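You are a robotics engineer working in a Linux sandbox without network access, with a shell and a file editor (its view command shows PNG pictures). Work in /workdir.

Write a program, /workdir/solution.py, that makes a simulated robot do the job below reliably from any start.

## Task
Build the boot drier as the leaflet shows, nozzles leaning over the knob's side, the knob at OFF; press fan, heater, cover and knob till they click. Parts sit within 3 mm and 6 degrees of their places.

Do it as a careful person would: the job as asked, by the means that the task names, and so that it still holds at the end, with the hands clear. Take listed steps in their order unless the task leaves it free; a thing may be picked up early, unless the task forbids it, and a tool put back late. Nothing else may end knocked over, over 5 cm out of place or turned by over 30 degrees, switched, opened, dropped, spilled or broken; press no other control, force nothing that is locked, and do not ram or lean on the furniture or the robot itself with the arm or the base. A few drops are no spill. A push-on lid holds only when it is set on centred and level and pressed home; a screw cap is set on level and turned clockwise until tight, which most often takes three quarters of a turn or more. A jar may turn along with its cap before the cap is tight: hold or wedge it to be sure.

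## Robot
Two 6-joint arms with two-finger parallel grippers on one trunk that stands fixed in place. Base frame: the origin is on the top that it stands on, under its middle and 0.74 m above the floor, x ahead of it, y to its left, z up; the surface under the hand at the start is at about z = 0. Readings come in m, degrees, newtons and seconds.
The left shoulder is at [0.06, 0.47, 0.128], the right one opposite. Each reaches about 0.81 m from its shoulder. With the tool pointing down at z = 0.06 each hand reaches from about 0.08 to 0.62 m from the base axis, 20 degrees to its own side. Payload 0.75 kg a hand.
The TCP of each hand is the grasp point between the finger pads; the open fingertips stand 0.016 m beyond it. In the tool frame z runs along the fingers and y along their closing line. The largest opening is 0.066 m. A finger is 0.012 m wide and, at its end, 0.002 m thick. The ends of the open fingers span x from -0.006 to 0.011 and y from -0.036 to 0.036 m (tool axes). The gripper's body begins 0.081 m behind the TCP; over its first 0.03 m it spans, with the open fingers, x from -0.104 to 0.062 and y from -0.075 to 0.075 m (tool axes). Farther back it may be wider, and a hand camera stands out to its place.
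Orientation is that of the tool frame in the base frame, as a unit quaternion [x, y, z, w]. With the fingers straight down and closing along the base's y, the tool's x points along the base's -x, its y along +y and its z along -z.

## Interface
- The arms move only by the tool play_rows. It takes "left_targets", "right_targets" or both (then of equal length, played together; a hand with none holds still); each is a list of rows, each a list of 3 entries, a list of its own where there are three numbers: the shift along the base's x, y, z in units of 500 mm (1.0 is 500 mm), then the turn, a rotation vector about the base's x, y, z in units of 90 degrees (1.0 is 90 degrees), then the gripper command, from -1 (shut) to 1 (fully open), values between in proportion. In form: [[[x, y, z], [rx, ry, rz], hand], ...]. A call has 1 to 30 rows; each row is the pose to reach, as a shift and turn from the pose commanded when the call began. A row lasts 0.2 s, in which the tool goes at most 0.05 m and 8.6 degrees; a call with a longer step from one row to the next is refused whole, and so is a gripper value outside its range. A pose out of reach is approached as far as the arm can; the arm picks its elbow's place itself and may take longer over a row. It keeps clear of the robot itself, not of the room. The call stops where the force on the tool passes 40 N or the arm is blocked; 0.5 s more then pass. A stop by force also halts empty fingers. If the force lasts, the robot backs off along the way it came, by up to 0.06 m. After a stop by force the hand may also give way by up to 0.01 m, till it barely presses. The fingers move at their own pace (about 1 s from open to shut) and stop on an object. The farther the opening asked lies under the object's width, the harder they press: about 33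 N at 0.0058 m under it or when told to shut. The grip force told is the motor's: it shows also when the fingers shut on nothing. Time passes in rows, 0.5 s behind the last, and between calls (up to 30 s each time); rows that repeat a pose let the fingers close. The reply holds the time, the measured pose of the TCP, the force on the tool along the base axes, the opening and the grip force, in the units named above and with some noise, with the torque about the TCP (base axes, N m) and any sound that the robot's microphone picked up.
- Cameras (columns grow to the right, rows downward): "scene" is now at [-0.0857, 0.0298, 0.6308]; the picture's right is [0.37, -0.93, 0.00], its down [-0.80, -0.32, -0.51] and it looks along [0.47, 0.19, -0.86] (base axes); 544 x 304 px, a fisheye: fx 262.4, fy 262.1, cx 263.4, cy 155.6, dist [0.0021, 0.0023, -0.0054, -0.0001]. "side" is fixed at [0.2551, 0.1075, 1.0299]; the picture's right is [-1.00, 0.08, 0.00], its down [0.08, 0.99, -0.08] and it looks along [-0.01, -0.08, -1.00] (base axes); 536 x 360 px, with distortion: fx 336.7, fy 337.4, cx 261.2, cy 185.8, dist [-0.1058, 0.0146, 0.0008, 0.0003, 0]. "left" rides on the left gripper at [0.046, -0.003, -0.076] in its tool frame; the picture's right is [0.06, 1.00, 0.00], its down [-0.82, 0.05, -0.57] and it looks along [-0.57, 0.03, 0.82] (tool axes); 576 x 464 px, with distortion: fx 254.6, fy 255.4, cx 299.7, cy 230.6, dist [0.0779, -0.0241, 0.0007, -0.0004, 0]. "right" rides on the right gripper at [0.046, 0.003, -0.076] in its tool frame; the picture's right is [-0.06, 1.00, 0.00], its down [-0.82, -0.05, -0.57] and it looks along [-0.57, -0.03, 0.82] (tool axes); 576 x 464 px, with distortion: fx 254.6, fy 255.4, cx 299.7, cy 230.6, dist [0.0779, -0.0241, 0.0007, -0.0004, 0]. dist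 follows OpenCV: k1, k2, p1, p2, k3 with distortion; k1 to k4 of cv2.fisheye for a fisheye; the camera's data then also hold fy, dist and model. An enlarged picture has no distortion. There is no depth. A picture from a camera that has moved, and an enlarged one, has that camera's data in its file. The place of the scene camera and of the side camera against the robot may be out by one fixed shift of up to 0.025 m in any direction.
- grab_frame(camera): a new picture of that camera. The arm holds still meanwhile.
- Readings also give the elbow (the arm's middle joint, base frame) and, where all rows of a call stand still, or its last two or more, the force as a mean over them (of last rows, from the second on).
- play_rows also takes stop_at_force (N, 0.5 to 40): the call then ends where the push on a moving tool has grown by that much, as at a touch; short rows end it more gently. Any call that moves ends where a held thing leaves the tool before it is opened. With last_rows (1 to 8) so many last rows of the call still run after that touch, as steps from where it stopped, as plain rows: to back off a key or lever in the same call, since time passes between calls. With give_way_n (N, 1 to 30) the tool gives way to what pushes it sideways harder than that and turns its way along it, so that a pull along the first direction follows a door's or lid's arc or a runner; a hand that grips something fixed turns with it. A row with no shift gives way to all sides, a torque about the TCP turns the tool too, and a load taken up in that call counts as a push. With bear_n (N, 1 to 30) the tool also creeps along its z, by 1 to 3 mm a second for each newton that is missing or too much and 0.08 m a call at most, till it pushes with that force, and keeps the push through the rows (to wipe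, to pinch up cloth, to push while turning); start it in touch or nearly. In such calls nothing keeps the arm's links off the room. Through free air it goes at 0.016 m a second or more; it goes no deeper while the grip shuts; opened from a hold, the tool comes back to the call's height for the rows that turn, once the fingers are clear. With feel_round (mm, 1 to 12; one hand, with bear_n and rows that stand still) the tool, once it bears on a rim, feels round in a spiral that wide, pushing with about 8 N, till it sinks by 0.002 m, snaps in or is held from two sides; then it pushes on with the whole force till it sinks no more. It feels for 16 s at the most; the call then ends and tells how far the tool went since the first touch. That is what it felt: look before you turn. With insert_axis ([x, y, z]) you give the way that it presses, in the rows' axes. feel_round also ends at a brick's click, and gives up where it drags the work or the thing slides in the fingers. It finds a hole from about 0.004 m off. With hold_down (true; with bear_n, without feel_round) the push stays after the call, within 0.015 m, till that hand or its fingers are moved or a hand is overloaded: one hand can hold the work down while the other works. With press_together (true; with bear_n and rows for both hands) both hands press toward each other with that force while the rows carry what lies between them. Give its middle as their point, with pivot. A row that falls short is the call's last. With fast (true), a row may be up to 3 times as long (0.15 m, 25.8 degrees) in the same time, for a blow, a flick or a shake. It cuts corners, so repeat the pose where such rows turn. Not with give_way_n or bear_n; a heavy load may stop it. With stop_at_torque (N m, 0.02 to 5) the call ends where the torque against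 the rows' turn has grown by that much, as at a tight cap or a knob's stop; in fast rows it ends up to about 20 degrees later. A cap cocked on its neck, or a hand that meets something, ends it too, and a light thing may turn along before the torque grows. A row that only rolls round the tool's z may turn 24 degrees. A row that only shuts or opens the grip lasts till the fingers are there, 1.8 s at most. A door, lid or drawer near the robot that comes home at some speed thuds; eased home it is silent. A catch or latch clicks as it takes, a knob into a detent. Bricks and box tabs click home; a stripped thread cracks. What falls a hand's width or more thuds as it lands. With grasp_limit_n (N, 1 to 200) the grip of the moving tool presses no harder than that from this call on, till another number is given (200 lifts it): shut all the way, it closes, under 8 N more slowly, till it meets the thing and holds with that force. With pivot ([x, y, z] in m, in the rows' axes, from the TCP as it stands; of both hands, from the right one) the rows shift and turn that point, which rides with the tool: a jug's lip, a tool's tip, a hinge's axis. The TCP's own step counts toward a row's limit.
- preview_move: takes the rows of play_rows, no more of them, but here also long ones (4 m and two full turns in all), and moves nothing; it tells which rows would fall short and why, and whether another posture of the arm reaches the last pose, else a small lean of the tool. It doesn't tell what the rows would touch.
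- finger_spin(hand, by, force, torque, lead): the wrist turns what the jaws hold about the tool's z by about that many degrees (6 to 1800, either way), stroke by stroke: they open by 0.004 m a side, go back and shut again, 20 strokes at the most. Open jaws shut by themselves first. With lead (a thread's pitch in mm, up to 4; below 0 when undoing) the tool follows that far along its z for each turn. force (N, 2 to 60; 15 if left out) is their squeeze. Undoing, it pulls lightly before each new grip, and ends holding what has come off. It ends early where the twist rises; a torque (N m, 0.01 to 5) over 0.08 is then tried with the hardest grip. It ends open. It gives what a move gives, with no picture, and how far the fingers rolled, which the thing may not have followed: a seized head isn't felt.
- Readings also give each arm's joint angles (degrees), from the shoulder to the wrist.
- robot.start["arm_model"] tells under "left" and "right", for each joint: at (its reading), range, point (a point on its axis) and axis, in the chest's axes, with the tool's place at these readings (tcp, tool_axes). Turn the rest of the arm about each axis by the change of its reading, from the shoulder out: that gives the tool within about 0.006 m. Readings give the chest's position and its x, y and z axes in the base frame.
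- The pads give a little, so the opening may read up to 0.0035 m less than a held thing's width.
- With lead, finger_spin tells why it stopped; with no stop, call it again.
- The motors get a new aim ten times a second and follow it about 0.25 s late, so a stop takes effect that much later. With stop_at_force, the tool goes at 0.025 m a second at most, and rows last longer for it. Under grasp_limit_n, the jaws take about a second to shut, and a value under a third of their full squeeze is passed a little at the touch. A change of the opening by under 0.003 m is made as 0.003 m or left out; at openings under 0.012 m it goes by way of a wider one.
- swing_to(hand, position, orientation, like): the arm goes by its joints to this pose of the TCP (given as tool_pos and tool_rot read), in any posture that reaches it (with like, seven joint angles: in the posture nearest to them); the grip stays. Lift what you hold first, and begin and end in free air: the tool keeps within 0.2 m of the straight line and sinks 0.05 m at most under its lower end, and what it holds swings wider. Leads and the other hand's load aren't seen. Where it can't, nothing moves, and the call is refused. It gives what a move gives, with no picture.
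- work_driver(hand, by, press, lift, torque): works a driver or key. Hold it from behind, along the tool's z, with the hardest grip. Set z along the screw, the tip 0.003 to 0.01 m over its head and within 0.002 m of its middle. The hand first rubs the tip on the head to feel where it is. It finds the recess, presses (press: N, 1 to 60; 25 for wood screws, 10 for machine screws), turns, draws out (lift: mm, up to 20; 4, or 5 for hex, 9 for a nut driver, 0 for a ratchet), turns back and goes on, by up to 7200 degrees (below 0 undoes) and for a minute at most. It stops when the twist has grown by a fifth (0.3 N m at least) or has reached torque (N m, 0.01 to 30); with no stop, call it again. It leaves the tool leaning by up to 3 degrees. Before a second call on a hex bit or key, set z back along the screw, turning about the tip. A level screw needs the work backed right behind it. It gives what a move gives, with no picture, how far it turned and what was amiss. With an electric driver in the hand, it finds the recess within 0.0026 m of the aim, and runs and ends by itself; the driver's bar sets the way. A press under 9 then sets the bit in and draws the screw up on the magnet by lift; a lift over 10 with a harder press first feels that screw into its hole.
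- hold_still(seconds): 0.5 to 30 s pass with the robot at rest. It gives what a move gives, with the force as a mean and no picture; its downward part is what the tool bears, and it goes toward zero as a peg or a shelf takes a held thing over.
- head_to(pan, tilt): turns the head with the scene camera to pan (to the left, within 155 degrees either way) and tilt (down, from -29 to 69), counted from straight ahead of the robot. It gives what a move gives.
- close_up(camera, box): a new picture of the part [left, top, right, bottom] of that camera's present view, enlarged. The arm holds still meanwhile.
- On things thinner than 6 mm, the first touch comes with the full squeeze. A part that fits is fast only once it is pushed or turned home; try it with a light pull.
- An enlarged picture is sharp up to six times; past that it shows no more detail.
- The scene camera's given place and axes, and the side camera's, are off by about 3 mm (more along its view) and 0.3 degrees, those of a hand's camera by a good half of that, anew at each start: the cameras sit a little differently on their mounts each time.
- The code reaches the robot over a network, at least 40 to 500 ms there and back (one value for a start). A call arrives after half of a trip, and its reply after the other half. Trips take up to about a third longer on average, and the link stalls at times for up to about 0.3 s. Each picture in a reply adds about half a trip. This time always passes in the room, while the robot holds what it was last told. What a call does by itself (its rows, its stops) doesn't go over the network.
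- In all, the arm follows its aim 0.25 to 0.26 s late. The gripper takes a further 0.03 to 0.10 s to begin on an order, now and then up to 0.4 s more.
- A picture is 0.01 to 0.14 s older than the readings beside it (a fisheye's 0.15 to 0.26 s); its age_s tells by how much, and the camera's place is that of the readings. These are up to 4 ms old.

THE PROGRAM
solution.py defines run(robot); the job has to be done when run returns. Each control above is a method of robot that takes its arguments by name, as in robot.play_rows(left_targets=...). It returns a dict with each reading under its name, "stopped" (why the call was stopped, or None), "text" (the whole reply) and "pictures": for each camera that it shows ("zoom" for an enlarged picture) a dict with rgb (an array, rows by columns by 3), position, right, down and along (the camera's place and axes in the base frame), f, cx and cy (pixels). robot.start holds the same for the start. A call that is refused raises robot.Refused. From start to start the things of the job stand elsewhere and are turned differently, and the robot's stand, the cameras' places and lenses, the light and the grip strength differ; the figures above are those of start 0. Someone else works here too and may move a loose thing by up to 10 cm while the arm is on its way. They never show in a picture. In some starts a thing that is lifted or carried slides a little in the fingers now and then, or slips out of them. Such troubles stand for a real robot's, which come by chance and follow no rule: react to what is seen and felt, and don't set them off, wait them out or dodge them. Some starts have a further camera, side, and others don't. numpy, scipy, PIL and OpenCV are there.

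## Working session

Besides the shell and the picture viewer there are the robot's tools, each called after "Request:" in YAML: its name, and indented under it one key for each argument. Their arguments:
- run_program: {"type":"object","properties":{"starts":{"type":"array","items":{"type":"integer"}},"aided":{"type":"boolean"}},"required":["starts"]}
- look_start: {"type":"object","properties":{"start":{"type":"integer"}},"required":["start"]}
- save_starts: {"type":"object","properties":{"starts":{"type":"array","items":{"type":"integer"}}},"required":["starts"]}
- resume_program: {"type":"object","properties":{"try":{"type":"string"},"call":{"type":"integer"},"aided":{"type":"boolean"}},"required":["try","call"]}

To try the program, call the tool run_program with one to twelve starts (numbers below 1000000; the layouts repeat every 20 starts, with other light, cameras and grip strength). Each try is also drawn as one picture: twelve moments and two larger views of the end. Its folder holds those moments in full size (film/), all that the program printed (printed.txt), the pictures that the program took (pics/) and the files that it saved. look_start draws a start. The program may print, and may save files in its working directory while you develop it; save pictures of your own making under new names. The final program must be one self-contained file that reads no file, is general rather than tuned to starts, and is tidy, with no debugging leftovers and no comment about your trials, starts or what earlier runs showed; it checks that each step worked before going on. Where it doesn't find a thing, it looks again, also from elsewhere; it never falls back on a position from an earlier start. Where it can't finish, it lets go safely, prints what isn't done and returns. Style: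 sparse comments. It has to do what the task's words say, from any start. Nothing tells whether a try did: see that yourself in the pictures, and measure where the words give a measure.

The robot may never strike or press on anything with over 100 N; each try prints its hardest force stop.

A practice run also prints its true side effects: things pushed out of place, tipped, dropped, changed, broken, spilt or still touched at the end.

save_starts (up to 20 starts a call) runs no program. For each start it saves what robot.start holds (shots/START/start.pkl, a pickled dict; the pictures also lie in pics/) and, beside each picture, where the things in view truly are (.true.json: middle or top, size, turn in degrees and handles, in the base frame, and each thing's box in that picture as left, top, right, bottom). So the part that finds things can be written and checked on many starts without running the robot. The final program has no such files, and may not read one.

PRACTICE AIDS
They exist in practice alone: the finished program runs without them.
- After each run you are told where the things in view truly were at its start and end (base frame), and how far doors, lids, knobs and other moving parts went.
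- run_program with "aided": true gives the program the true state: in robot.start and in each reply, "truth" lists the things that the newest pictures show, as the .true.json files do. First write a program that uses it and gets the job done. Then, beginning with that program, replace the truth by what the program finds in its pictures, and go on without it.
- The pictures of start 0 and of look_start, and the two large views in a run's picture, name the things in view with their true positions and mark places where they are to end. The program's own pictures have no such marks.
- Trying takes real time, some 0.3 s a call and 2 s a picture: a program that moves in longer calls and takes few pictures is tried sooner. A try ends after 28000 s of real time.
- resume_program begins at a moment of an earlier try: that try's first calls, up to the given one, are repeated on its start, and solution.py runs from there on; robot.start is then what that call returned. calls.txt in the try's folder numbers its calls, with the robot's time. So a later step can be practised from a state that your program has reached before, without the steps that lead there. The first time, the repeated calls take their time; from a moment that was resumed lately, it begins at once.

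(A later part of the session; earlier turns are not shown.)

Request:
run_program:
  starts: [41,52,53,54,55,56,57,58,100,102,103,104]

```text
start 41: the program ran to its end; ended at 1030 s after 680 calls; force stops 0; side effects: none; picture: runs/023_start41/film.png
truly, at the start (base frame, m): drier case middle [0.32, 0.025, 0.034], turned -90.0 degrees; air filter middle [0.41, 0.19, 0.024], turned -90.0 degrees; air tube middle [0.447, -0.257, 0.061], turned 94.0 degrees; toe nozzle middle [0.371, 0.307, 0.04], turned 78.0 degrees; air tube middle [0.208, -0.04, 0.061], turned -78.0 degrees; toe nozzle middle [0.296, -0.273, 0.04], turned 74.0 degrees; fan wheel middle [0.318, 0.195, 0.021], turned 149.0 degrees; heater block middle [0.269, 0.298, 0.015], turned -180.0 degrees; drier cover middle [0.34, -0.165, 0.022], turned 0.0 degrees; timer knob middle [0.195, 0.311, 0.013], turned -142.0 degrees; drier kit board middle [0.34, 0.025, 0.008], turned -90.0 degrees; drier leaflet middle [0.603, 0.022, 0.133], turned -92.0 degrees
truly, at the end (base frame, m): drier case middle [0.32, 0.025, 0.034], turned -90.0 degrees; air filter middle [0.344, 0.098, 0.036], turned 90.0 degrees; air tube middle [0.344, -0.035, 0.12], turned 90.0 degrees; toe nozzle middle [0.335, 0.085, 0.189], turned -90.0 degrees; air tube middle [0.344, 0.085, 0.12], turned -90.0 degrees; toe nozzle middle [0.334, -0.036, 0.189], turned -90.0 degrees; fan wheel middle [0.344, 0.033, 0.039], turned 0.0 degrees; heater block middle [0.345, -0.037, 0.035], turned -90.0 degrees; drier cover middle [0.344, 0.025, 0.071], turned -90.0 degrees; timer knob middle [0.275, -0.035, 0.049], turned -90.0 degrees
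Trouble: stopped in row 6 (left hand): the held thing left the tool; the commanded pose is now the measured one
The boot drier is built.
fil fan hea cov tub tub noz noz kno calls 680 pics 203 sim 1026 real 1565

start 52: the program ran to its end; ended at 1251 s after 762 calls; force stops 0; side effects: none; picture: runs/023_start52/film.png
truly, at the start (base frame, m): drier case middle [0.311, 0.043, 0.034], turned 130.0 degrees; air filter middle [0.41, 0.19, 0.024], turned -90.0 degrees; air tube middle [0.383, -0.257, 0.061], turned 81.0 degrees; toe nozzle middle [0.379, 0.326, 0.04], turned -48.0 degrees; air tube middle [0.327, -0.272, 0.061], turned 33.0 degrees; toe nozzle middle [0.253, -0.255, 0.04], turned -172.0 degrees; fan wheel middle [0.243, 0.222, 0.021], turned 97.0 degrees; heater block middle [0.344, 0.246, 0.015], turned 178.0 degrees; drier cover middle [0.34, -0.165, 0.022], turned 0.0 degrees; timer knob middle [0.199, 0.287, 0.014], turned -135.0 degrees; drier kit board middle [0.34, 0.025, 0.008], turned -90.0 degrees; drier leaflet middle [0.612, -0.037, 0.133], turned -93.0 degrees
truly, at the end (base frame, m): drier case middle [0.31, 0.043, 0.034], turned 130.0 degrees; air filter middle [0.337, -0.027, 0.036], turned 130.0 degrees; air tube middle [0.33, -0.019, 0.12], turned -50.0 degrees; toe nozzle middle [0.261, 0.081, 0.189], turned 130.0 degrees; air tube middle [0.254, 0.074, 0.12], turned -50.0 degrees; toe nozzle middle [0.338, -0.013, 0.189], turned 130.0 degrees; fan wheel middle [0.297, 0.021, 0.039], turned -170.0 degrees; heater block middle [0.252, 0.075, 0.035], turned 130.0 degrees; drier cover middle [0.292, 0.027, 0.071], turned -50.0 degrees; timer knob middle [0.307, 0.118, 0.049], turned 128.0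 degrees
The boot drier is built.
fil fan hea cov tub tub noz noz kno calls 762 pics 228 sim 1246 real 1844

start 53: the program ran to its end; ended at 838 s after 719 calls; force stops 1, the hardest at 40 N; side effects: bd fan is still touched; picture: runs/023_start53/film.png
truly, at the start (base frame, m): drier case middle [0.271, -0.025, 0.034], turned -90.0 degrees; air filter middle [0.36, 0.14, 0.024], turned -90.0 degrees; air tube middle [0.348, -0.303, 0.061], turned -45.0 degrees; toe nozzle middle [0.341, 0.277, 0.04], turned 135.0 degrees; air tube middle [0.274, -0.3, 0.061], turned -10.0 degrees; toe nozzle middle [0.178, -0.314, 0.04], turned 85.0 degrees; fan wheel middle [0.167, 0.155, 0.021], turned -5.0 degrees; heater block middle [0.272, 0.126, 0.015], turned -173.0 degrees; drier cover middle [0.29, -0.215, 0.022], turned 0.0 degrees; timer knob middle [0.148, 0.272, 0.014], turned 126.0 degrees; drier kit board middle [0.29, -0.025, 0.008], turned -90.0 degrees; drier leaflet middle [0.541, -0.003, 0.133], turned -89.0 degrees
truly, at the end (base frame, m): drier case middle [0.215, -0.461, 0.251], turned 176.0 degrees; air filter middle [0.282, -0.487, 0.272], turned 176.0 degrees; air tube middle [0.342, -0.311, 0.061], turned -22.0 degrees; toe nozzle middle [0.341, 0.277, 0.04], turned 135.0 degrees; air tube middle [0.274, -0.3, 0.061], turned -10.0 degrees; toe nozzle middle [0.178, -0.314, 0.04], turned 85.0 degrees; fan wheel middle [0.219, -0.484, 0.263], turned 117.0 degrees; heater block middle [0.272, 0.125, 0.015], turned -103.0 degrees; drier cover middle [0.285, -0.236, 0.022], turned -10.0 degrees; timer knob middle [0.148, 0.272, 0.014], turned 126.0 degrees
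Trouble: stopped in row 7 (left hand): the held thing left the tool; the commanded pose is now the measured one
Trouble: stopped in row 2 (left hand): the force on the tool passed its limit at 40 N (the readings are from after the stop); the commanded pose is now the measured one
Trouble: the right arm doesn't get there
Trouble: stopped in row 6 (right hand): the arm was blocked; the commanded pose is now the measured one
Trouble: the case isn't where it was
Trouble: stopped in row 6 (right hand): the arm was blocked; the commanded pose is now the measured one
Trouble: stopped in row 6 (right hand): the arm was blocked; the commanded pose is now the measured one
Trouble: can't find the case
Trouble: can't find the case
Trouble: can't find the case
Trouble: can't find the case
Trouble: can't find the case
Trouble: can't find the case
Trouble: the fan isn't in the hand as it was
Trouble: can't find the case
Trouble: can't find the case
Not done: filter, fan, heater, cover, tube, tube, nozzle, nozzle, knob
fil calls 719 pics 433 sim 831 real 1683

start 54: the program ran to its end; ended at 923 s after 744 calls; force stops 1, the hardest at 40 N; side effects: bd cover is still touched; picture: runs/023_start54/film.png
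truly, at the start (base frame, m): drier case middle [0.271, -0.025, 0.034], turned -90.0 degrees; air filter middle [0.36, 0.14, 0.024], turned -90.0 degrees; air tube middle [0.395, -0.291, 0.061], turned 169.0 degrees; toe nozzle middle [0.341, 0.277, 0.04], turned 50.0 degrees; air tube middle [0.087, -0.078, 0.014], turned 78.0 degrees; toe nozzle middle [0.18, -0.3, 0.04], turned 87.0 degrees; fan wheel middle [0.189, 0.174, 0.021], turned -10.0 degrees; heater block middle [0.401, 0.208, 0.015], turned -24.0 degrees; drier cover middle [0.29, -0.215, 0.022], turned 0.0 degrees; timer knob middle [0.262, 0.12, 0.015], turned 160.0 degrees; drier kit board middle [0.29, -0.025, 0.008], turned -90.0 degrees; drier leaflet middle [0.559, -0.052, 0.133], turned -92.0 degrees
truly, at the end (base frame, m): drier case middle [0.222, -0.471, 0.214], turned -93.0 degrees; air filter middle [0.245, -0.399, 0.227], turned 87.0 degrees; air tube middle [0.382, -0.359, 0.02], turned 170.0 degrees; toe nozzle middle [0.341, 0.277, 0.04], turned 50.0 degrees; air tube middle [0.087, -0.078, 0.014], turned 78.0 degrees; toe nozzle middle [0.18, -0.299, 0.04], turned 87.0 degrees; fan wheel middle [0.239, -0.464, 0.232], turned 86.0 degrees; heater block middle [0.237, -0.534, 0.232], turned -93.0 degrees; drier cover middle [0.22, -0.47, 0.258], turned 86.0 degrees; timer knob middle [0.262, 0.12, 0.015], turned 160.0 degrees
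Trouble: stopped in row 2 (right hand): the force on the tool passed its limit at 40 N (the readings are from after the stop); the commanded pose is now the measured one
Trouble: the right arm doesn't get there
Trouble: stopped in row 8 (right hand): the arm was blocked; the commanded pose is now the measured one
Trouble: stopped in row 6 (right hand): the arm was blocked; the commanded pose is now the measured one
Trouble: stopped in row 6 (right hand): the arm was blocked; the commanded pose is now the measured one
Trouble: can't find the case
Trouble: can't find the case
Trouble: can't find the case
Trouble: can't find the case
Trouble: can't find the case
Trouble: can't find the case
Trouble: can't find the case
Trouble: no place for the cover
Trouble: can't find the case
Trouble: can't find the case
Not done: cover, tube, tube, nozzle, nozzle, knob
fil fan hea calls 744 pics 373 sim 919 real 1795

start 55: the program ran to its end; ended at 890 s after 868 calls; force stops 2, the hardest at 40 N; side effects: bd cover is still touched; picture: runs/023_start55/film.png
truly, at the start (base frame, m): drier case middle [0.245, 0.054, 0.032], turned 175.0 degrees; air filter middle [0.41, 0.19, 0.024], turned -90.0 degrees; air tube middle [0.435, -0.256, 0.061], turned -175.0 degrees; toe nozzle middle [0.405, 0.32, 0.04], turned -90.0 degrees; air tube middle [0.294, -0.268, 0.061], turned 47.0 degrees; toe nozzle middle [0.207, -0.263, 0.04], turned -28.0 degrees; fan wheel middle [0.194, 0.278, 0.019], turned -83.0 degrees; heater block middle [0.302, 0.232, 0.015], turned 178.0 degrees; drier cover middle [0.37, -0.135, 0.022], turned -164.0 degrees; timer knob middle [0.249, 0.165, 0.015], turned 5.0 degrees; drier kit board middle [0.34, 0.025, 0.008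], turned -90.0 degrees; drier leaflet middle [0.613, 0.026, 0.133], turned -87.0 degrees
truly, at the end (base frame, m): drier case middle [0.215, 0.467, 0.216], turned -89.0 degrees; air filter middle [0.234, 0.539, 0.229], turned -88.0 degrees; air tube middle [0.435, -0.256, 0.061], turned -175.0 degrees; toe nozzle middle [0.405, 0.32, 0.04], turned -90.0 degrees; air tube middle [0.294, -0.268, 0.061], turned 47.0 degrees; toe nozzle middle [0.207, -0.263, 0.04], turned -28.0 degrees; fan wheel middle [0.234, 0.476, 0.232], turned -89.0 degrees; heater block middle [0.237, 0.406, 0.23], turned -89.0 degrees; drier cover middle [0.219, 0.468, 0.261], turned -89.0 degrees; timer knob middle [0.193, 0.185, 0.013], turned -70.0 degrees
Trouble: stopped in row 2 (left hand): the force on the tool passed its limit at 40 N (the readings are from after the stop); the commanded pose is now the measured one
Trouble: stopped in row 2 (right hand): the force on the tool passed its limit at 40 N (the readings are from after the stop); the commanded pose is now the measured one
Trouble: the left arm doesn't get there
Trouble: can't find the case
Trouble: can't find the case
Trouble: can't find the case
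Trouble: can't find the case
Trouble: can't find the case
Trouble: can't find the case
Trouble: can't find the case
Trouble: can't find the case
Trouble: can't find the case
Trouble: can't find the case
Trouble: no place for the cover
Trouble: can't find the case
Trouble: can't find the case
Not done: cover, tube, tube, nozzle, nozzle, knob
fil fan hea calls 868 pics 463 sim 887 real 1835

start 56: the program ran to its end; ended at 1275 s after 652 calls; force stops 0; side effects: none; picture: runs/023_start56/film.png
truly, at the start (base frame, m): drier case middle [0.228, 0.021, 0.032], turned -158.0 degrees; air filter middle [0.41, 0.19, 0.024], turned -90.0 degrees; air tube middle [0.43, -0.28, 0.061], turned -90.0 degrees; toe nozzle middle [0.405, 0.32, 0.04], turned -90.0 degrees; air tube middle [0.355, -0.28, 0.061], turned -90.0 degrees; toe nozzle middle [0.189, -0.282, 0.038], turned -4.0 degrees; fan wheel middle [0.238, 0.329, 0.021], turned 34.0 degrees; heater block middle [0.215, 0.24, 0.015], turned 168.0 degrees; drier cover middle [0.34, -0.165, 0.022], turned 0.0 degrees; timer knob middle [0.349, 0.262, 0.015], turned -115.0 degrees; drier kit board middle [0.34, 0.025, 0.008], turned -90.0 degrees; drier leaflet middle [0.605, 0.019, 0.133], turned -91.0 degrees
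truly, at the end (base frame, m): drier case middle [0.227, 0.023, 0.032], turned -157.0 degrees; air filter middle [0.302, 0.028, 0.036], turned -157.0 degrees; air tube middle [0.179, -0.024, 0.117], turned 23.0 degrees; toe nozzle middle [0.283, 0.033, 0.189], turned -157.0 degrees; air tube middle [0.29, 0.024, 0.12], turned 23.0 degrees; toe nozzle middle [0.173, -0.015, 0.186], turned -157.0 degrees; fan wheel middle [0.244, 0.003, 0.038], turned -97.0 degrees; heater block middle [0.18, -0.024, 0.032], turned 23.0 degrees; drier cover middle [0.236, 0.0, 0.07], turned -157.0 degrees; timer knob middle [0.154, 0.041, 0.046], turned -158.0 degrees
The boot drier is built.
fil fan hea cov tub tub noz noz kno? + kno calls 652 pics 192 sim 1263 real 1898

start 57: the program ran to its end; ended at 1085 s after 620 calls; force stops 0; side effects: none; picture: runs/023_start57/film.png
truly, at the start (base frame, m): drier case middle [0.311, 0.101, 0.034], turned -168.0 degrees; air filter middle [0.41, 0.24, 0.024], turned -90.0 degrees; air tube middle [0.43, -0.23, 0.061], turned -90.0 degrees; toe nozzle middle [0.376, 0.368, 0.04], turned -29.0 degrees; air tube middle [0.33, -0.199, 0.061], turned 136.0 degrees; toe nozzle middle [0.26, -0.23, 0.04], turned -90.0 degrees; fan wheel middle [0.207, 0.27, 0.021], turned -59.0 degrees; heater block middle [0.453, 0.303, 0.015], turned -10.0 degrees; drier cover middle [0.341, -0.072, 0.022], turned 171.0 degrees; timer knob middle [0.303, 0.33, 0.015], turned 172.0 degrees; drier kit board middle [0.34, 0.075, 0.008], turned -90.0 degrees; drier leaflet middle [0.612, 0.107, 0.133], turned -94.0 degrees
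truly, at the end (base frame, m): drier case middle [0.31, 0.101, 0.034], turned -168.0 degrees; air filter middle [0.385, 0.093, 0.036], turned -168.0 degrees; air tube middle [0.256, 0.064, 0.12], turned 12.0 degrees; toe nozzle middle [0.372, 0.1, 0.189], turned -168.0 degrees; air tube middle [0.373, 0.09, 0.12], turned -168.0 degrees; toe nozzle middle [0.254, 0.074, 0.189], turned -168.0 degrees; fan wheel middle [0.323, 0.079, 0.039], turned 12.0 degrees; heater block middle [0.254, 0.065, 0.035], turned 12.0 degrees; drier cover middle [0.315, 0.078, 0.071], turned -168.0 degrees; timer knob middle [0.242, 0.134, 0.049], turned -168.0 degrees
The boot drier is built.
fil fan hea cov tub tub noz noz kno calls 620 pics 192 sim 1078 real 1583

start 58: the program ran to its end; ended at 1170 s after 677 calls; force stops 0; side effects: none; picture: runs/023_start58/film.png
truly, at the start (base frame, m): drier case middle [0.32, 0.075, 0.034], turned -90.0 degrees; air filter middle [0.41, 0.24, 0.024], turned -90.0 degrees; air tube middle [0.315, -0.226, 0.061], turned -84.0 degrees; toe nozzle middle [0.405, 0.37, 0.04], turned -90.0 degrees; air tube middle [0.207, 0.013, 0.061], turned -24.0 degrees; toe nozzle middle [0.225, -0.217, 0.04], turned -172.0 degrees; fan wheel middle [0.293, 0.326, 0.021], turned -111.0 degrees; heater block middle [0.231, 0.214, 0.015], turned 178.0 degrees; drier cover middle [0.34, -0.115, 0.022], turned 0.0 degrees; timer knob middle [0.209, 0.336, 0.015], turned -66.0 degrees; drier kit board middle [0.34, 0.075, 0.008], turned -90.0 degrees; drier leaflet middle [0.602, 0.113, 0.133], turned -89.0 degrees
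truly, at the end (base frame, m): drier case middle [0.32, 0.074, 0.034], turned -90.0 degrees; air filter middle [0.344, 0.147, 0.036], turned 90.0 degrees; air tube middle [0.344, 0.014, 0.12], turned -90.0 degrees; toe nozzle middle [0.334, 0.134, 0.189], turned -90.0 degrees; air tube middle [0.344, 0.134, 0.12], turned 90.0 degrees; toe nozzle middle [0.333, 0.014, 0.189], turned -90.0 degrees; fan wheel middle [0.344, 0.083, 0.039], turned 90.0 degrees; heater block middle [0.344, 0.013, 0.035], turned 90.0 degrees; drier cover middle [0.344, 0.075, 0.071], turned 90.0 degrees; timer knob middle [0.274, 0.014, 0.049], turned -90.0 degrees
The boot drier is built.
fil fan hea cov tub tub noz noz kno calls 677 pics 193 sim 1163 real 1684

start 100: the program ran to its end; ended at 1171 s after 710 calls; force stops 0; side effects: none; picture: runs/023_start100/film.png
truly, at the start (base frame, m): drier case middle [0.269, 0.042, 0.034], turned 23.0 degrees; air filter middle [0.41, 0.19, 0.024], turned -90.0 degrees; air tube middle [0.446, -0.273, 0.061], turned 100.0 degrees; toe nozzle middle [0.455, 0.272, 0.04], turned 17.0 degrees; air tube middle [0.374, -0.266, 0.061], turned -155.0 degrees; toe nozzle middle [0.234, -0.273, 0.04], turned -96.0 degrees; fan wheel middle [0.231, 0.214, 0.021], turned 120.0 degrees; heater block middle [0.378, 0.248, 0.015], turned -178.0 degrees; drier cover middle [0.34, -0.165, 0.022], turned 0.0 degrees; timer knob middle [0.305, 0.273, 0.015], turned -54.0 degrees; drier kit board middle [0.34, 0.025, 0.008], turned -90.0 degrees; drier leaflet middle [0.613, 0.127, 0.133], turned -94.0 degrees
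truly, at the end (base frame, m): drier case middle [0.269, 0.043, 0.034], turned 23.0 degrees; air filter middle [0.193, 0.038, 0.036], turned -157.0 degrees; air tube middle [0.314, 0.088, 0.12], turned -157.0 degrees; toe nozzle middle [0.318, 0.079, 0.189], turned 23.0 degrees; air tube middle [0.204, 0.042, 0.12], turned 23.0 degrees; toe nozzle middle [0.207, 0.033, 0.189], turned 23.0 degrees; fan wheel middle [0.252, 0.062, 0.039], turned 142.0 degrees; heater block middle [0.316, 0.089, 0.035], turned 23.0 degrees; drier cover middle [0.259, 0.065, 0.071], turned 23.0 degrees; timer knob middle [0.342, 0.024, 0.049], turned 21.0 degrees
Trouble: the knob isn't where it was
Trouble: no clear way
Trouble: no clear way
The boot drier is built.
fil fan hea cov tub tub noz noz kno calls 710 pics 233 sim 1166 real 1757

start 102: the program ran to its end; ended at 923 s after 614 calls; force stops 0; side effects: none; picture: runs/023_start102/film.png
truly, at the start (base frame, m): drier case middle [0.287, 0.061, 0.034], turned 171.0 degrees; air filter middle [0.41, 0.19, 0.024], turned -90.0 degrees; air tube middle [0.438, -0.265, 0.061], turned -80.0 degrees; toe nozzle middle [0.428, 0.335, 0.04], turned -108.0 degrees; air tube middle [0.341, -0.256, 0.061], turned -46.0 degrees; toe nozzle middle [0.194, -0.275, 0.039], turned 167.0 degrees; fan wheel middle [0.255, 0.212, 0.021], turned 28.0 degrees; heater block middle [0.423, 0.253, 0.015], turned 175.0 degrees; drier cover middle [0.34, -0.165, 0.022], turned 0.0 degrees; timer knob middle [0.23, 0.332, 0.015], turned 45.0 degrees; drier kit board middle [0.34, 0.025, 0.008], turned -90.0 degrees; drier leaflet middle [0.6, 0.069, 0.133], turned -92.0 degrees
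truly, at the end (base frame, m): drier case middle [0.287, 0.061, 0.034], turned 171.0 degrees; air filter middle [0.353, 0.026, 0.036], turned -9.0 degrees; air tube middle [0.223, 0.047, 0.12], turned -9.0 degrees; toe nozzle middle [0.343, 0.038, 0.189], turned 170.0 degrees; air tube middle [0.342, 0.028, 0.12], turned 171.0 degrees; toe nozzle middle [0.224, 0.057, 0.189], turned 171.0 degrees; fan wheel middle [0.291, 0.036, 0.039], turned -39.0 degrees; heater block middle [0.222, 0.047, 0.035], turned 171.0 degrees; drier cover middle [0.283, 0.037, 0.071], turned 171.0 degrees; timer knob middle [0.235, 0.116, 0.049], turned 169.0 degrees
The boot drier is built.
fil fan hea cov tub tub noz noz kno calls 614 pics 185 sim 918 real 1431

start 103: the program ran to its end; ended at 930 s after 577 calls; force stops 0; side effects: none; picture: runs/023_start103/film.png
truly, at the start (base frame, m): drier case middle [0.313, 0.078, 0.034], turned -178.0 degrees; air filter middle [0.41, 0.19, 0.024], turned -90.0 degrees; air tube middle [0.274, -0.281, 0.061], turned 111.0 degrees; toe nozzle middle [0.413, 0.329, 0.04], turned 95.0 degrees; air tube middle [0.45, -0.27, 0.061], turned 120.0 degrees; toe nozzle middle [0.19, -0.274, 0.038], turned 157.0 degrees; fan wheel middle [0.248, 0.221, 0.021], turned 116.0 degrees; heater block middle [0.41, 0.25, 0.023], turned -90.0 degrees; drier cover middle [0.34, -0.165, 0.022], turned 0.0 degrees; timer knob middle [0.325, 0.286, 0.015], turned 118.0 degrees; drier kit board middle [0.34, 0.025, 0.008], turned -90.0 degrees; drier leaflet middle [0.6, 0.073, 0.133], turned -90.0 degrees
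truly, at the end (base frame, m): drier case middle [0.313, 0.078, 0.034], turned -178.0 degrees; air filter middle [0.385, 0.057, 0.036], turned 2.0 degrees; air tube middle [0.253, 0.052, 0.12], turned -179.0 degrees; toe nozzle middle [0.374, 0.065, 0.189], turned -179.0 degrees; air tube middle [0.374, 0.055, 0.12], turned -179.0 degrees; toe nozzle middle [0.253, 0.062, 0.189], turned -179.0 degrees; fan wheel middle [0.322, 0.054, 0.039], turned 31.0 degrees; heater block middle [0.252, 0.052, 0.035], turned -178.0 degrees; drier cover middle [0.314, 0.054, 0.071], turned -178.0 degrees; timer knob middle [0.252, 0.122, 0.049], turned -179.0 degrees
The boot drier is built.
fil fan hea cov tub tub noz noz kno calls 577 pics 178 sim 924 real 1392

start 104: the program ran to its end; ended at 1153 s after 604 calls; force stops 0; side effects: none; picture: runs/023_start104/film.png
truly, at the start (base frame, m): drier case middle [0.267, 0.033, 0.032], turned -1.0 degrees; air filter middle [0.41, 0.24, 0.024], turned -90.0 degrees; air tube middle [0.43, -0.23, 0.061], turned -90.0 degrees; toe nozzle middle [0.352, 0.351, 0.04], turned -99.0 degrees; air tube middle [0.324, -0.217, 0.061], turned 70.0 degrees; toe nozzle middle [0.26, -0.23, 0.04], turned -90.0 degrees; fan wheel middle [0.262, 0.299, 0.021], turned -141.0 degrees; heater block middle [0.41, 0.3, 0.023], turned -90.0 degrees; drier cover middle [0.34, -0.115, 0.022], turned 0.0 degrees; timer knob middle [0.248, 0.185, 0.015], turned 61.0 degrees; drier kit board middle [0.34, 0.075, 0.008], turned -90.0 degrees; drier leaflet middle [0.596, 0.07, 0.133], turned -91.0 degrees
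truly, at the end (base frame, m): drier case middle [0.267, 0.032, 0.032], turned -1.0 degrees; air filter middle [0.195, 0.059, 0.034], turned -1.0 degrees; air tube middle [0.327, 0.056, 0.12], turned -1.0 degrees; toe nozzle middle [0.326, 0.046, 0.189], turned -1.0 degrees; air tube middle [0.206, 0.057, 0.118], turned 179.0 degrees; toe nozzle middle [0.205, 0.047, 0.187], turned -1.0 degrees; fan wheel middle [0.259, 0.057, 0.037], turned -61.0 degrees; heater block middle [0.329, 0.056, 0.035], turned -1.0 degrees; drier cover middle [0.267, 0.057, 0.07], turned 179.0 degrees; timer knob middle [0.326, -0.014, 0.049], turned -1.0 degrees
The boot drier is built.
fil fan hea cov tub tub noz noz kno calls 604 pics 182 sim 1143 real 1670
```

```bash
cd /workdir; for s in 53 54 55; do echo == $s; n=$(grep -n "limit at 40" runs/023_start$s/log.txt | head -1 | cut -d: -f1); sed -n "$((n-26)),$((n+8))p" runs/023_start$s/log.txt | grep -v " obs " | cut -c1-230; done
```

```text
== 53
197 336   glide l [ 0.   0.  -2.5  0.1  0.2 -0.1] err [-0.  -0.1  2.  -0.  -0.1  0.1] F [-2.2  2.4  1.6] push 0
198 337   glide l [ 0.   0.  -1.   0.   0.1 -0.1] err [-0.1  0.8 -1.2  0.   0.2 -0.3] F [ 1.1 -1.   3.7] push 4
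199 338   glide l [ 0.   0.  -2.5 -0.  -0.2  0.3] err [ 0.2 -0.4  2.3  0.1 -0.1 -0.2] F [-1.6  1.4  6. ] push 0
200 339   glide l [ 0.   0.  -1.  -0.1  0.1  0.2] err [-0.  -0.1  0.8 -0.1 -0.2  0.1] F [ 1.5 -2.6  9.6] push 7
201 341   glide l [ 0.   0.  -1.   0.1  0.2 -0.1] err [-0.   0.   1.1 -0.1 -0.2  0.1] F [-1.4  1.   8.7] push 9
202 342   glide l [ 0.   0.  -1.   0.1  0.2 -0.1] err [-0.1  0.6  1.   0.1 -0.  -0.1] F [-1.8  1.1  8.9] push 12
203 343   glide l [ 0.   0.  -1.  -0.1  0.   0.1] err [-0.2  0.2  0.9  0.2 -0.2 -0.2] F [ 2.5 -5.4 12.2] push 15
207 346  sight [-0.4  0.1  1.5  0.3 -0.1 -0.4]
207 346  bear 20.526000000000003
208 350   glide l [ 0.1 -0.5 -2.5 -0.1  0.3  0.3] err [ 0.2 -0.4  2.5 -0.2 -0.   0. ] F [-3.3  6.4  3.6] push 0
209 351   glide l [ 0.   0.  -1.   0.2  0.  -0. ] err [-0.1  0.1  1.   0.1 -0.2  0. ] F [-2.9  4.8  3.8] push 4
210 352   glide l [ 0.   0.  -1.  -0.1  0.2 -0. ] err [ 0.1 -0.1  0.8 -0.1 -0.2  0. ] F [-0.6  0.2 13.4] push 8
211 353   glide l [ 0.   0.  -1.   0.1  0.2 -0. ] err [-0.1  0.4  1.1  0.1  0.1  0. ] F [-0.5  2.3  8.6] push 11
212 355   glide l [ 0.   0.  -1.  -0.1 -0.1 -0. ] err [-0.1  0.4  0.9  0.1 -0.2 -0.1] F [ 0.8 -2.1 11.4] push 15
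213 356   glide l [ 0.   0.  -1.  -0.1  0.2  0.1] err [-0.1  0.4  1.  -0.2 -0.3 -0.1] F [-1.5 -2.  11.6] push 18
214 357   glide l [ 0.   0.  -1.   0.2  0.3  0.1] err [-0.1  0.1  0.9 -0.2 -0.3 -0.1] F [ 0.4 -2.6 17. ] push 22
215 358   glide l [ 0.   0.  -1.   0.2  0.3  0.1] err [-0.  -0.   1.  -0.2 -0.3 -0.1] F [ 0.5 -3.3 17.2] push 25
216 360   glide l [ 0.   0.  -1.   0.2  0.3  0.1] err [ 0.1 -0.   1.  -0.2 -0.3 -0.1] F [ 0.2 -2.7 19.7] push 29
217 361 TEXT play_rows [] None snap
217 361   glide l [ 0.   0.  -1.   0.2  0.3  0.1] err [ 0.3 -0.2 -0.1 -0.2 -0.3 -0.1] F [  4.4 -11.   23.3] push 31
218 362 TEXT play_rows [] stopped in row 2 (left hand): the force on the tool passed its limit at 40 N (the readings are from after the stop); the commanded pose is now the measured one None
218 362 TROUBLE ('stopped in row 2 (left hand): the force on the tool passed its limit at 40 N (the readings are from after the stop); the commanded pose is now the measured one',)
219 366   glide l [ 0.  0. 45.  0.  0.  0.] err [ 1.  -3.4 11.1 -1.1 -0.6 -0.2] F [-1.   0.6 -0.4] 
222 374   swing l 1 [  0.1 -36.7 112.1   0.1 104.5   0.1] err [ 0.1 -0.2  0.2  0.1 -0.   0.1]
== 54
339 585  sight [-0.7 -0.5  9.9 -0.   0.1 -0. ]
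339 585  bear 11
340 587   glide r [ 0.5 -0.6 -2.5 -0.1 -0.   0. ] err [ 0.   1.  -0.2  0.1  0.   0.1] F [-0.5  1.1  1.2] push 0
341 588   glide r [-0.  -1.  -2.5 -0.1 -0.  -0.1] err [-0.2  0.5  2.3 -0.   0.1  0.1] F [0.5 2.2 0.2] push 0
342 590   glide r [ 0.  -0.  -1.   0.  -0.1 -0.1] err [-0.4 -0.7 -2.  -0.   0.1 -0. ] F [ 0.9  2.  -1. ] push 4
343 591   glide r [ 0.  -0.  -2.5  0.  -0.1  0. ] err [ 0.5 -0.1  0.3 -0.  -0.  -0.2] F [0.6 1.1 1.5] push 0
344 592   glide r [ 0.  -0.  -2.5  0.   0.   0.2] err [ 0.2  0.   1.8  0.1 -0.1 -0. ] F [1.2 1.7 7.1] push 0
345 594   glide r [ 0.  -0.  -1.  -0.1  0.1  0. ] err [-0.1  0.   1.  -0.  -0.1 -0. ] F [-1.2 -1.6  7.3] push 8
346 595   glide r [ 0.  -0.  -1.   0.   0.1  0. ] err [-0.  -0.1  0.7  0.1 -0.1 -0. ] F [ 0.8  3.1 13.6] push 11
350 597  sight [ 0.3 -0.1  1.7 -0.2  0.3 -0. ]
350 597  bear 21.912000000000003
351 600   glide r [ 0.1  0.5 -2.5 -0.3  0.2  0.1] err [-0.  -0.5  2.2  0.2 -0.1 -0.2] F [-1.8 -3.6 -0.1] push 0
352 602   glide r [ 0.   0.  -1.  -0.2  0.1  0.2] err [-0.   0.   1.   0.  -0.1 -0.2] F [-1.9 -3.3  2.8] push 4
353 603   glide r [ 0.   0.  -1.  -0.   0.1  0.2] err [ 0.1  0.3  0.8  0.2 -0.1 -0.2] F [1.1 1.4 9.1] push 8
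354 604   glide r [ 0.   0.  -1.  -0.2  0.1  0.2] err [-0.1 -0.2  1.   0.  -0.1 -0.2] F [0.2 0.7 9.5] push 11
355 605   glide r [ 0.   0.  -1.  -0.   0.1  0.2] err [-0.   0.   0.9  0.  -0.1 -0.2] F [ 0.9 -0.4 12.5] push 15
356 607 TEXT play_rows [] None snap
356 607   glide r [ 0.   0.  -1.  -0.   0.1  0.2] err [ 0.4  0.2  0.2  0.2 -0.1 -0.2] F [ 1.   2.7 13.3] push 18
357 608 TEXT play_rows [] stopped in row 2 (right hand): the force on the tool passed its limit at 40 N (the readings are from after the stop); the commanded pose is now the measured one None
357 608 TROUBLE ('stopped in row 2 (right hand): the force on the tool passed its limit at 40 N (the readings are from after the stop); the commanded pose is now the measured one',)
358 612   glide r [ 0.  0. 45.  0.  0.  0.] err [ 0.8  5.2 11.2  1.7 -0.9  0.3] F [1.6 3.9 0.5] 
361 624   swing r 1 [  0.  -36.4 112.   -0.1 104.5  -0.3] err [ 0.   0.   0.  -0.1  0.  -0.3]
== 55
237 381   glide l [ 0.  -0.  -2.5  0.1 -0.1  0.2] err [-0.2 -0.4  1.4 -0.3  0.  -0.2] F [-0.5 -2.5  0.7] push 0
238 382   glide l [ 0.  -0.  -2.5  0.3 -0.   0.2] err [-0.2 -0.2  0.9  0.  -0.  -0.2] F [-0.9  3.5 -0.7] push 0
239 383   glide l [ 0.  -0.  -2.5 -0.   0.   0.2] err [-0.1 -0.2  1.1 -0.1 -0.1 -0.2] F [-0.2 -0.8  0.3] push 0
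240 384   glide l [ 0.  -0.  -2.5  0.1  0.1  0.2] err [ 0.1  0.2  1.3 -0.1  0.1 -0.1] F [-0.2 -0.7  1.7] push 0
241 386   glide l [ 0.  -0.  -2.5  0.1 -0.1  0.1] err [-0.3 -0.1  2.2 -0.1  0.1 -0.1] F [ 0.2 -2.4  1.1] push 0
242 387   glide l [ 0.  -0.  -1.   0.1 -0.1  0.1] err [-0.  -0.   0.5 -0.1  0.1 -0.1] F [ 0.  -0.6  7. ] push 4
243 388   glide l [ 0.  -0.  -1.   0.1 -0.1  0.1] err [ 0.1  0.   0.7 -0.1 -0.  -0.2] F [ 0.3  0.5 10.6] push 8
244 389   glide l [ 0.  -0.  -1.   0.1  0.   0.2] err [-0.1  0.   1.1 -0.1 -0.   0.1] F [-0.9  3.4  6.5] push 9
245 390   glide l [ 0.  -0.  -1.   0.1  0.  -0.1] err [ 0.1  0.   1.  -0.1 -0.2  0.1] F [-1.   1.6 10. ] push 13
246 392   glide l [ 0.  -0.  -1.   0.1  0.2 -0.1] err [-0.   0.1  0.9 -0.1  0.1 -0.1] F [-1.2  1.5 11.4] push 15
250 394  sight [-0.2  0.3  1.3  0.1  0.1 -0.1]
250 394  bear 21.78
251 397   glide l [-0.1  0.3 -2.5  0.1  0.1  0.1] err [ 0.3 -0.8  2.2 -0.3 -0.  -0.1] F [-0.1 -1.4  9.6] push 0
252 398   glide l [ 0.  -0.  -1.   0.3  0.   0.1] err [-0.   0.2  1.  -0.1  0.1 -0.1] F [-0.8  3.1  7.2] push 10
253 399   glide l [ 0.  -0.  -1.   0.1 -0.1  0.1] err [-0.  -0.1  0.9 -0.1 -0.1 -0.1] F [ 0.5 -0.3 13.1] push 14
254 401   glide l [ 0.  -0.  -1.   0.1  0.1  0.1] err [-0.  -0.   1.  -0.2 -0.   0. ] F [-0.1  1.  12.5] push 17
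255 402   glide l [ 0.  -0.  -1.   0.2  0.  -0. ] err [-0.1  0.1  0.7 -0.1  0.1 -0.1] F [-1.1  1.3 16. ] push 21
256 403   glide l [ 0.  -0.  -1.   0.1 -0.1  0.1] err [-0.6  0.4  0.1 -0.2  0.1 -0.1] F [-0.2 -3.6 19.2] push 24
257 404 TEXT play_rows [] None snap
257 404   glide l [ 0.  -0.  -1.   0.2 -0.1  0.1] err [-0.2 -0.2  0.7 -0.3 -0.2 -0.1] F [ 0.  -2.3 19.1] push 28
258 405 TEXT play_rows [] stopped in row 2 (left hand): the force on the tool passed its limit at 40 N (the readings are from after the stop); the commanded pose is now the measured one None
258 405 TROUBLE ('stopped in row 2 (left hand): the force on the tool passed its limit at 40 N (the readings are from after the stop); the commanded pose is now the measured one',)
259 409   glide l [ 0.  0. 45.  0.  0.  0.] err [ 1.1 -3.9  8.1 -1.1 -0.4 -0.2] F [ 0.4 -3.1  0.5] 
262 418   swing l 1 [ -0.1 -36.5 111.9   0.  104.7  -0.3] err [-0.1 -0.1 -0.1  0.   0.2 -0.3]
```

```bash
cd /workdir && grep -l "pop" runs/*/log.txt; for r in 020_start50; do n=$(grep -n " pop" runs/$r/log.txt | head -1 | cut -d: -f1); sed -n "$((n-10)),$((n+8))p" runs/$r/log.txt | grep -v " obs " | cut -c1-200; done; echo; grep -c "limit at 40" runs/02[0-3]*/log.txt | grep -v ":0"; echo; diff <(sed -n '/def bear_down/,/def miss/p;/def let_go/,/def rise/p' src_019/g_arm.py) <(sed -n '/def bear_down/,/def miss/p;/def let_go/,/def rise/p' src/g_arm.py)
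```

```text
runs/019_start10/log.txt
runs/020_start50/log.txt
runs/021_start10/log.txt
runs/023_start55/log.txt
683 1156  bear 19.074
684 1158   glide l [ 0.1 -0.4 -2.5  0.3 -0.5 -0.1] err [ 0.4  0.1  2.2 -0.1 -0.2  0.2] F [-1.8  3.7  2.7] push 0
685 1159   glide l [-0.   0.  -1.   0.1  0.2 -0.2] err [ 0.1 -0.4  0.8 -0.2  0.2  0.1] F [-1.   5.4  4.8] push 5
686 1161   glide l [-0.   0.  -1.   0.2 -0.2 -0.1] err [ 0.   0.2  0.9 -0.1  0.3  0.1] F [-0.7  1.8  8.6] push 8
687 1162   glide l [-0.   0.  -1.   0.1 -0.3 -0.1] err [-0.1 -0.   0.9 -0.2  0.2  0.1] F [ 1.1 -2.3 13.4] push 12
688 1163   glide l [-0.   0.  -1.   0.2 -0.2 -0.1] err [-0.  -0.   0.9 -0.2  0.1  0.1] F [ 0.2 -1.1 13.7] push 15
689 1165   glide l [-0.   0.  -1.   0.2 -0.1 -0.1] err [-0.   0.9  1.   0.1  0.1  0.1] F [ 0.2 -0.5 15.1] push 18
690 1166   glide l [-0.   0.  -1.  -0.1 -0.1 -0.1] err [ 0.1  0.3  1.  -0.2  0.4  0.2] F [ 2.5 -6.  17. ] push 22
691 1167 TEXT play_rows [] None snap
691 1167   glide l [-0.   0.  -1.   0.2 -0.4 -0.2] err [ 0.  -0.3  0.3 -0.4  0.4  0.1] F [  4.2 -10.1  19. ] push 25
692 1169 TEXT play_rows [] None pop
692 1169   glide l [0. 0. 0. 0. 0. 0.] err [-0.6  0.5  0.2  0.2  0.3 -0.3] F [-0.7  0.9  0.8] push 8
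695 1170  sight [-0.7 -0.5 -1.9 -0.1 -0.4 -0.1]
695 1170  bear 18.876

runs/023_start53/log.txt:2
runs/023_start54/log.txt:2
runs/023_start55/log.txt:4

2c2,4
<         """Goes down the line through a pose by small steps, till the floor, a limit of force or a snap."""
---
>         """Goes down the line through a pose by small steps, till the floor, a limit of force or a snap.
> 
>         On a held part that has snapped in the push stays, since easing off could pull it out again."""
18c20,21
<         self.play([self.slack.command(self.q)] * 3)
---
>         if not (self.held and self.snaps > snaps):
>             self.play([self.slack.command(self.q)] * 3)
21a25,31
>     def let_go(self, opening):
>         """Opens the fingers and eases off any push."""
>         self.held.attach(None)
>         self.held, self.opening = None, opening
>         self.play([*np.linspace(self.sent, self.slack.command(self.q), 4), self.slack.command(self.q)][1:])
> 
>     def rise(self, height, pace=5 * MM, rest=True):
```

```bash
cd /workdir && for s in 53 54 55; do echo == $s; n=$(grep -n "limit at 40" runs/023_start$s/log.txt | head -1 | cut -d: -f1); sed -n "$n,\$p" runs/023_start$s/log.txt | grep -E "PICK|SET|INSERT|TROUBLE|TEXT|SURVEY|in hand|ADOPT|HUNT" | head -12 | cut -c1-170; done; echo; echo == 55 second; n=$(grep -n "limit at 40" runs/023_start55/log.txt | sed -n 3p | cut -d: -f1); sed -n "$((n-5)),$((n+2))p" runs/023_start55/log.txt | cut -c1-170; echo == 100; grep -E "PICK|SET|INSERT|TROUBLE|SURVEY|ADOPT|HUNT" runs/023_start100/log.txt | tail -14 | cut -c1-170;  sed -n 355,362p runs/023_start54/calls.txt | cut -c1-400
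```

```text
== 53
218 362 TEXT play_rows [] stopped in row 2 (left hand): the force on the tool passed its limit at 40 N (the readings are from after the stop); the commanded pose is now t
218 362 TROUBLE ('stopped in row 2 (left hand): the force on the tool passed its limit at 40 N (the readings are from after the stop); the commanded pose is now the measu
237 377 SURVEY []
237 377 PICK right fan 16 lean 0 [297.6 -19.1  38.9] tilt 0
256 418  in hand [-1.4 -1.4  1.3 -0.3 -2.5  1.3]
256 418 INSERT fan lean 3
257 425 TROUBLE ("the right arm doesn't get there",)
258 429 TROUBLE ("the right arm doesn't get there",)
260 432 TEXT play_rows [] stopped in row 6 (right hand): the arm was blocked; the commanded pose is now the measured one None
260 432 TROUBLE ('stopped in row 6 (right hand): the arm was blocked; the commanded pose is now the measured one',)
261 434 TEXT play_rows [] stopped in row 11 (right hand): the held thing left the tool; the commanded pose is now the measured one None
261 434 TROUBLE ('stopped in row 11 (right hand): the held thing left the tool; the commanded pose is now the measured one',)
== 54
357 608 TEXT play_rows [] stopped in row 2 (right hand): the force on the tool passed its limit at 40 N (the readings are from after the stop); the commanded pose is now 
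357 608 TROUBLE ('stopped in row 2 (right hand): the force on the tool passed its limit at 40 N (the readings are from after the stop); the commanded pose is now the meas
376 627 SURVEY []
376 627 PICK right cover 40 lean 0 [298.5 -26.3  70.4] tilt 0
395 664  in hand [-2.3  0.   0.  -0.5 -6.9  0.1]
395 664 INSERT cover lean 5
397 673 TROUBLE ("the right arm doesn't get there",)
398 677 TROUBLE ("the right arm doesn't get there",)
400 680 TEXT play_rows [] stopped in row 8 (right hand): the arm was blocked; the commanded pose is now the measured one None
400 680 TROUBLE ('stopped in row 8 (right hand): the arm was blocked; the commanded pose is now the measured one',)
403 687 TEXT play_rows [] stopped in row 6 (right hand): the arm was blocked; the commanded pose is now the measured one None
403 687 TROUBLE ('stopped in row 6 (right hand): the arm was blocked; the commanded pose is now the measured one',)
== 55
258 405 TEXT play_rows [] stopped in row 2 (left hand): the force on the tool passed its limit at 40 N (the readings are from after the stop); the commanded pose is now t
258 405 TROUBLE ('stopped in row 2 (left hand): the force on the tool passed its limit at 40 N (the readings are from after the stop); the commanded pose is now the measu
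277 420 SURVEY []
277 420 PICK right heater 18 lean 1 [186.6  37.2  31.7] tilt 1
293 455 TEXT play_rows [] None pop
296 456  in hand [-0.6  0.1  0.6 -0.6  0.4 -0.2]
296 456 INSERT heater lean 2
332 500 TEXT play_rows [] None snap
337 507 PICK right cover 40 lean 0 [ 377.1 -135.1   22.8] tilt 0
355 535  in hand [-0.3 -0.1  0.2 -0.2 -0.2  0. ]
355 535 INSERT cover lean 1
390 578 TEXT play_rows [] None snap

== 55 second
387 574   glide r [ 0.  -0.  -1.  -0.3  0.   0.1] err [-0.  -0.1  0.9  0.3 -0.  -0.1] F [ 0.4  4.9 16.5] push 17
388 576   glide r [ 0.  -0.  -1.  -0.3  0.   0.1] err [-0.1 -0.3  0.9  0.4 -0.1 -0.1] F [-0.1  1.6 18.9] push 21
389 577   glide r [ 0.  -0.  -1.  -0.4  0.1  0.1] err [-0.1 -0.3  1.   0.3 -0.  -0.1] F [-0.4 -0.4 18.5] push 24
390 578 TEXT play_rows [] None snap
390 578   glide r [ 0.  -0.  -1.  -0.3  0.   0.1] err [ 0.2  0.3  0.3  0.4 -0.1 -0.1] F [ 0.1  5.4 20. ] push 28
391 579 TEXT play_rows [] stopped in row 2 (right hand): the force on the tool passed its limit at 40 N (the readings are from after the stop); the commanded pose is now 
391 579 TROUBLE ('stopped in row 2 (right hand): the force on the tool passed its limit at 40 N (the readings are from after the stop); the commanded pose is now the meas
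392 583   glide r [ 0.  0. 45.  0.  0.  0.] err [ 1.9  2.9 11.8  1.5 -0.5 -0.2] F [-1.5 -5.1 -2.1] 
== 100
550 932 TROUBLE ("the knob isn't where it was",)
569 949 SURVEY []
569 949 PICK left knob 30 lean 1 [255.4 343.3  15.2] tilt 1
587 990 SET knob [120. 180.   0.]
604 1029 PICK right knob 30 lean 20 [119.4 179.9   9. ] tilt 0
605 1031 TROUBLE ('no clear way',)
620 1038 SURVEY []
620 1038 PICK right knob 30 lean 20 [119.  181.8   9. ] tilt 0
621 1048 TROUBLE ('no clear way',)
636 1055 SURVEY []
636 1055 PICK right knob 30 lean 45 [119.  181.9   9. ] tilt 0
654 1097 INSERT knob lean 46
659 1110 INSERT knob lean 46
710 1166 SURVEY []
355 605.4 s play_rows
356 606.7 s play_rows
357 607.6 s play_rows
358 611.7 s play_rows
359 612.5 s swing_to
360 619.2 s play_rows
361 624.4 s play_rows
362 625.6 s head_to
```

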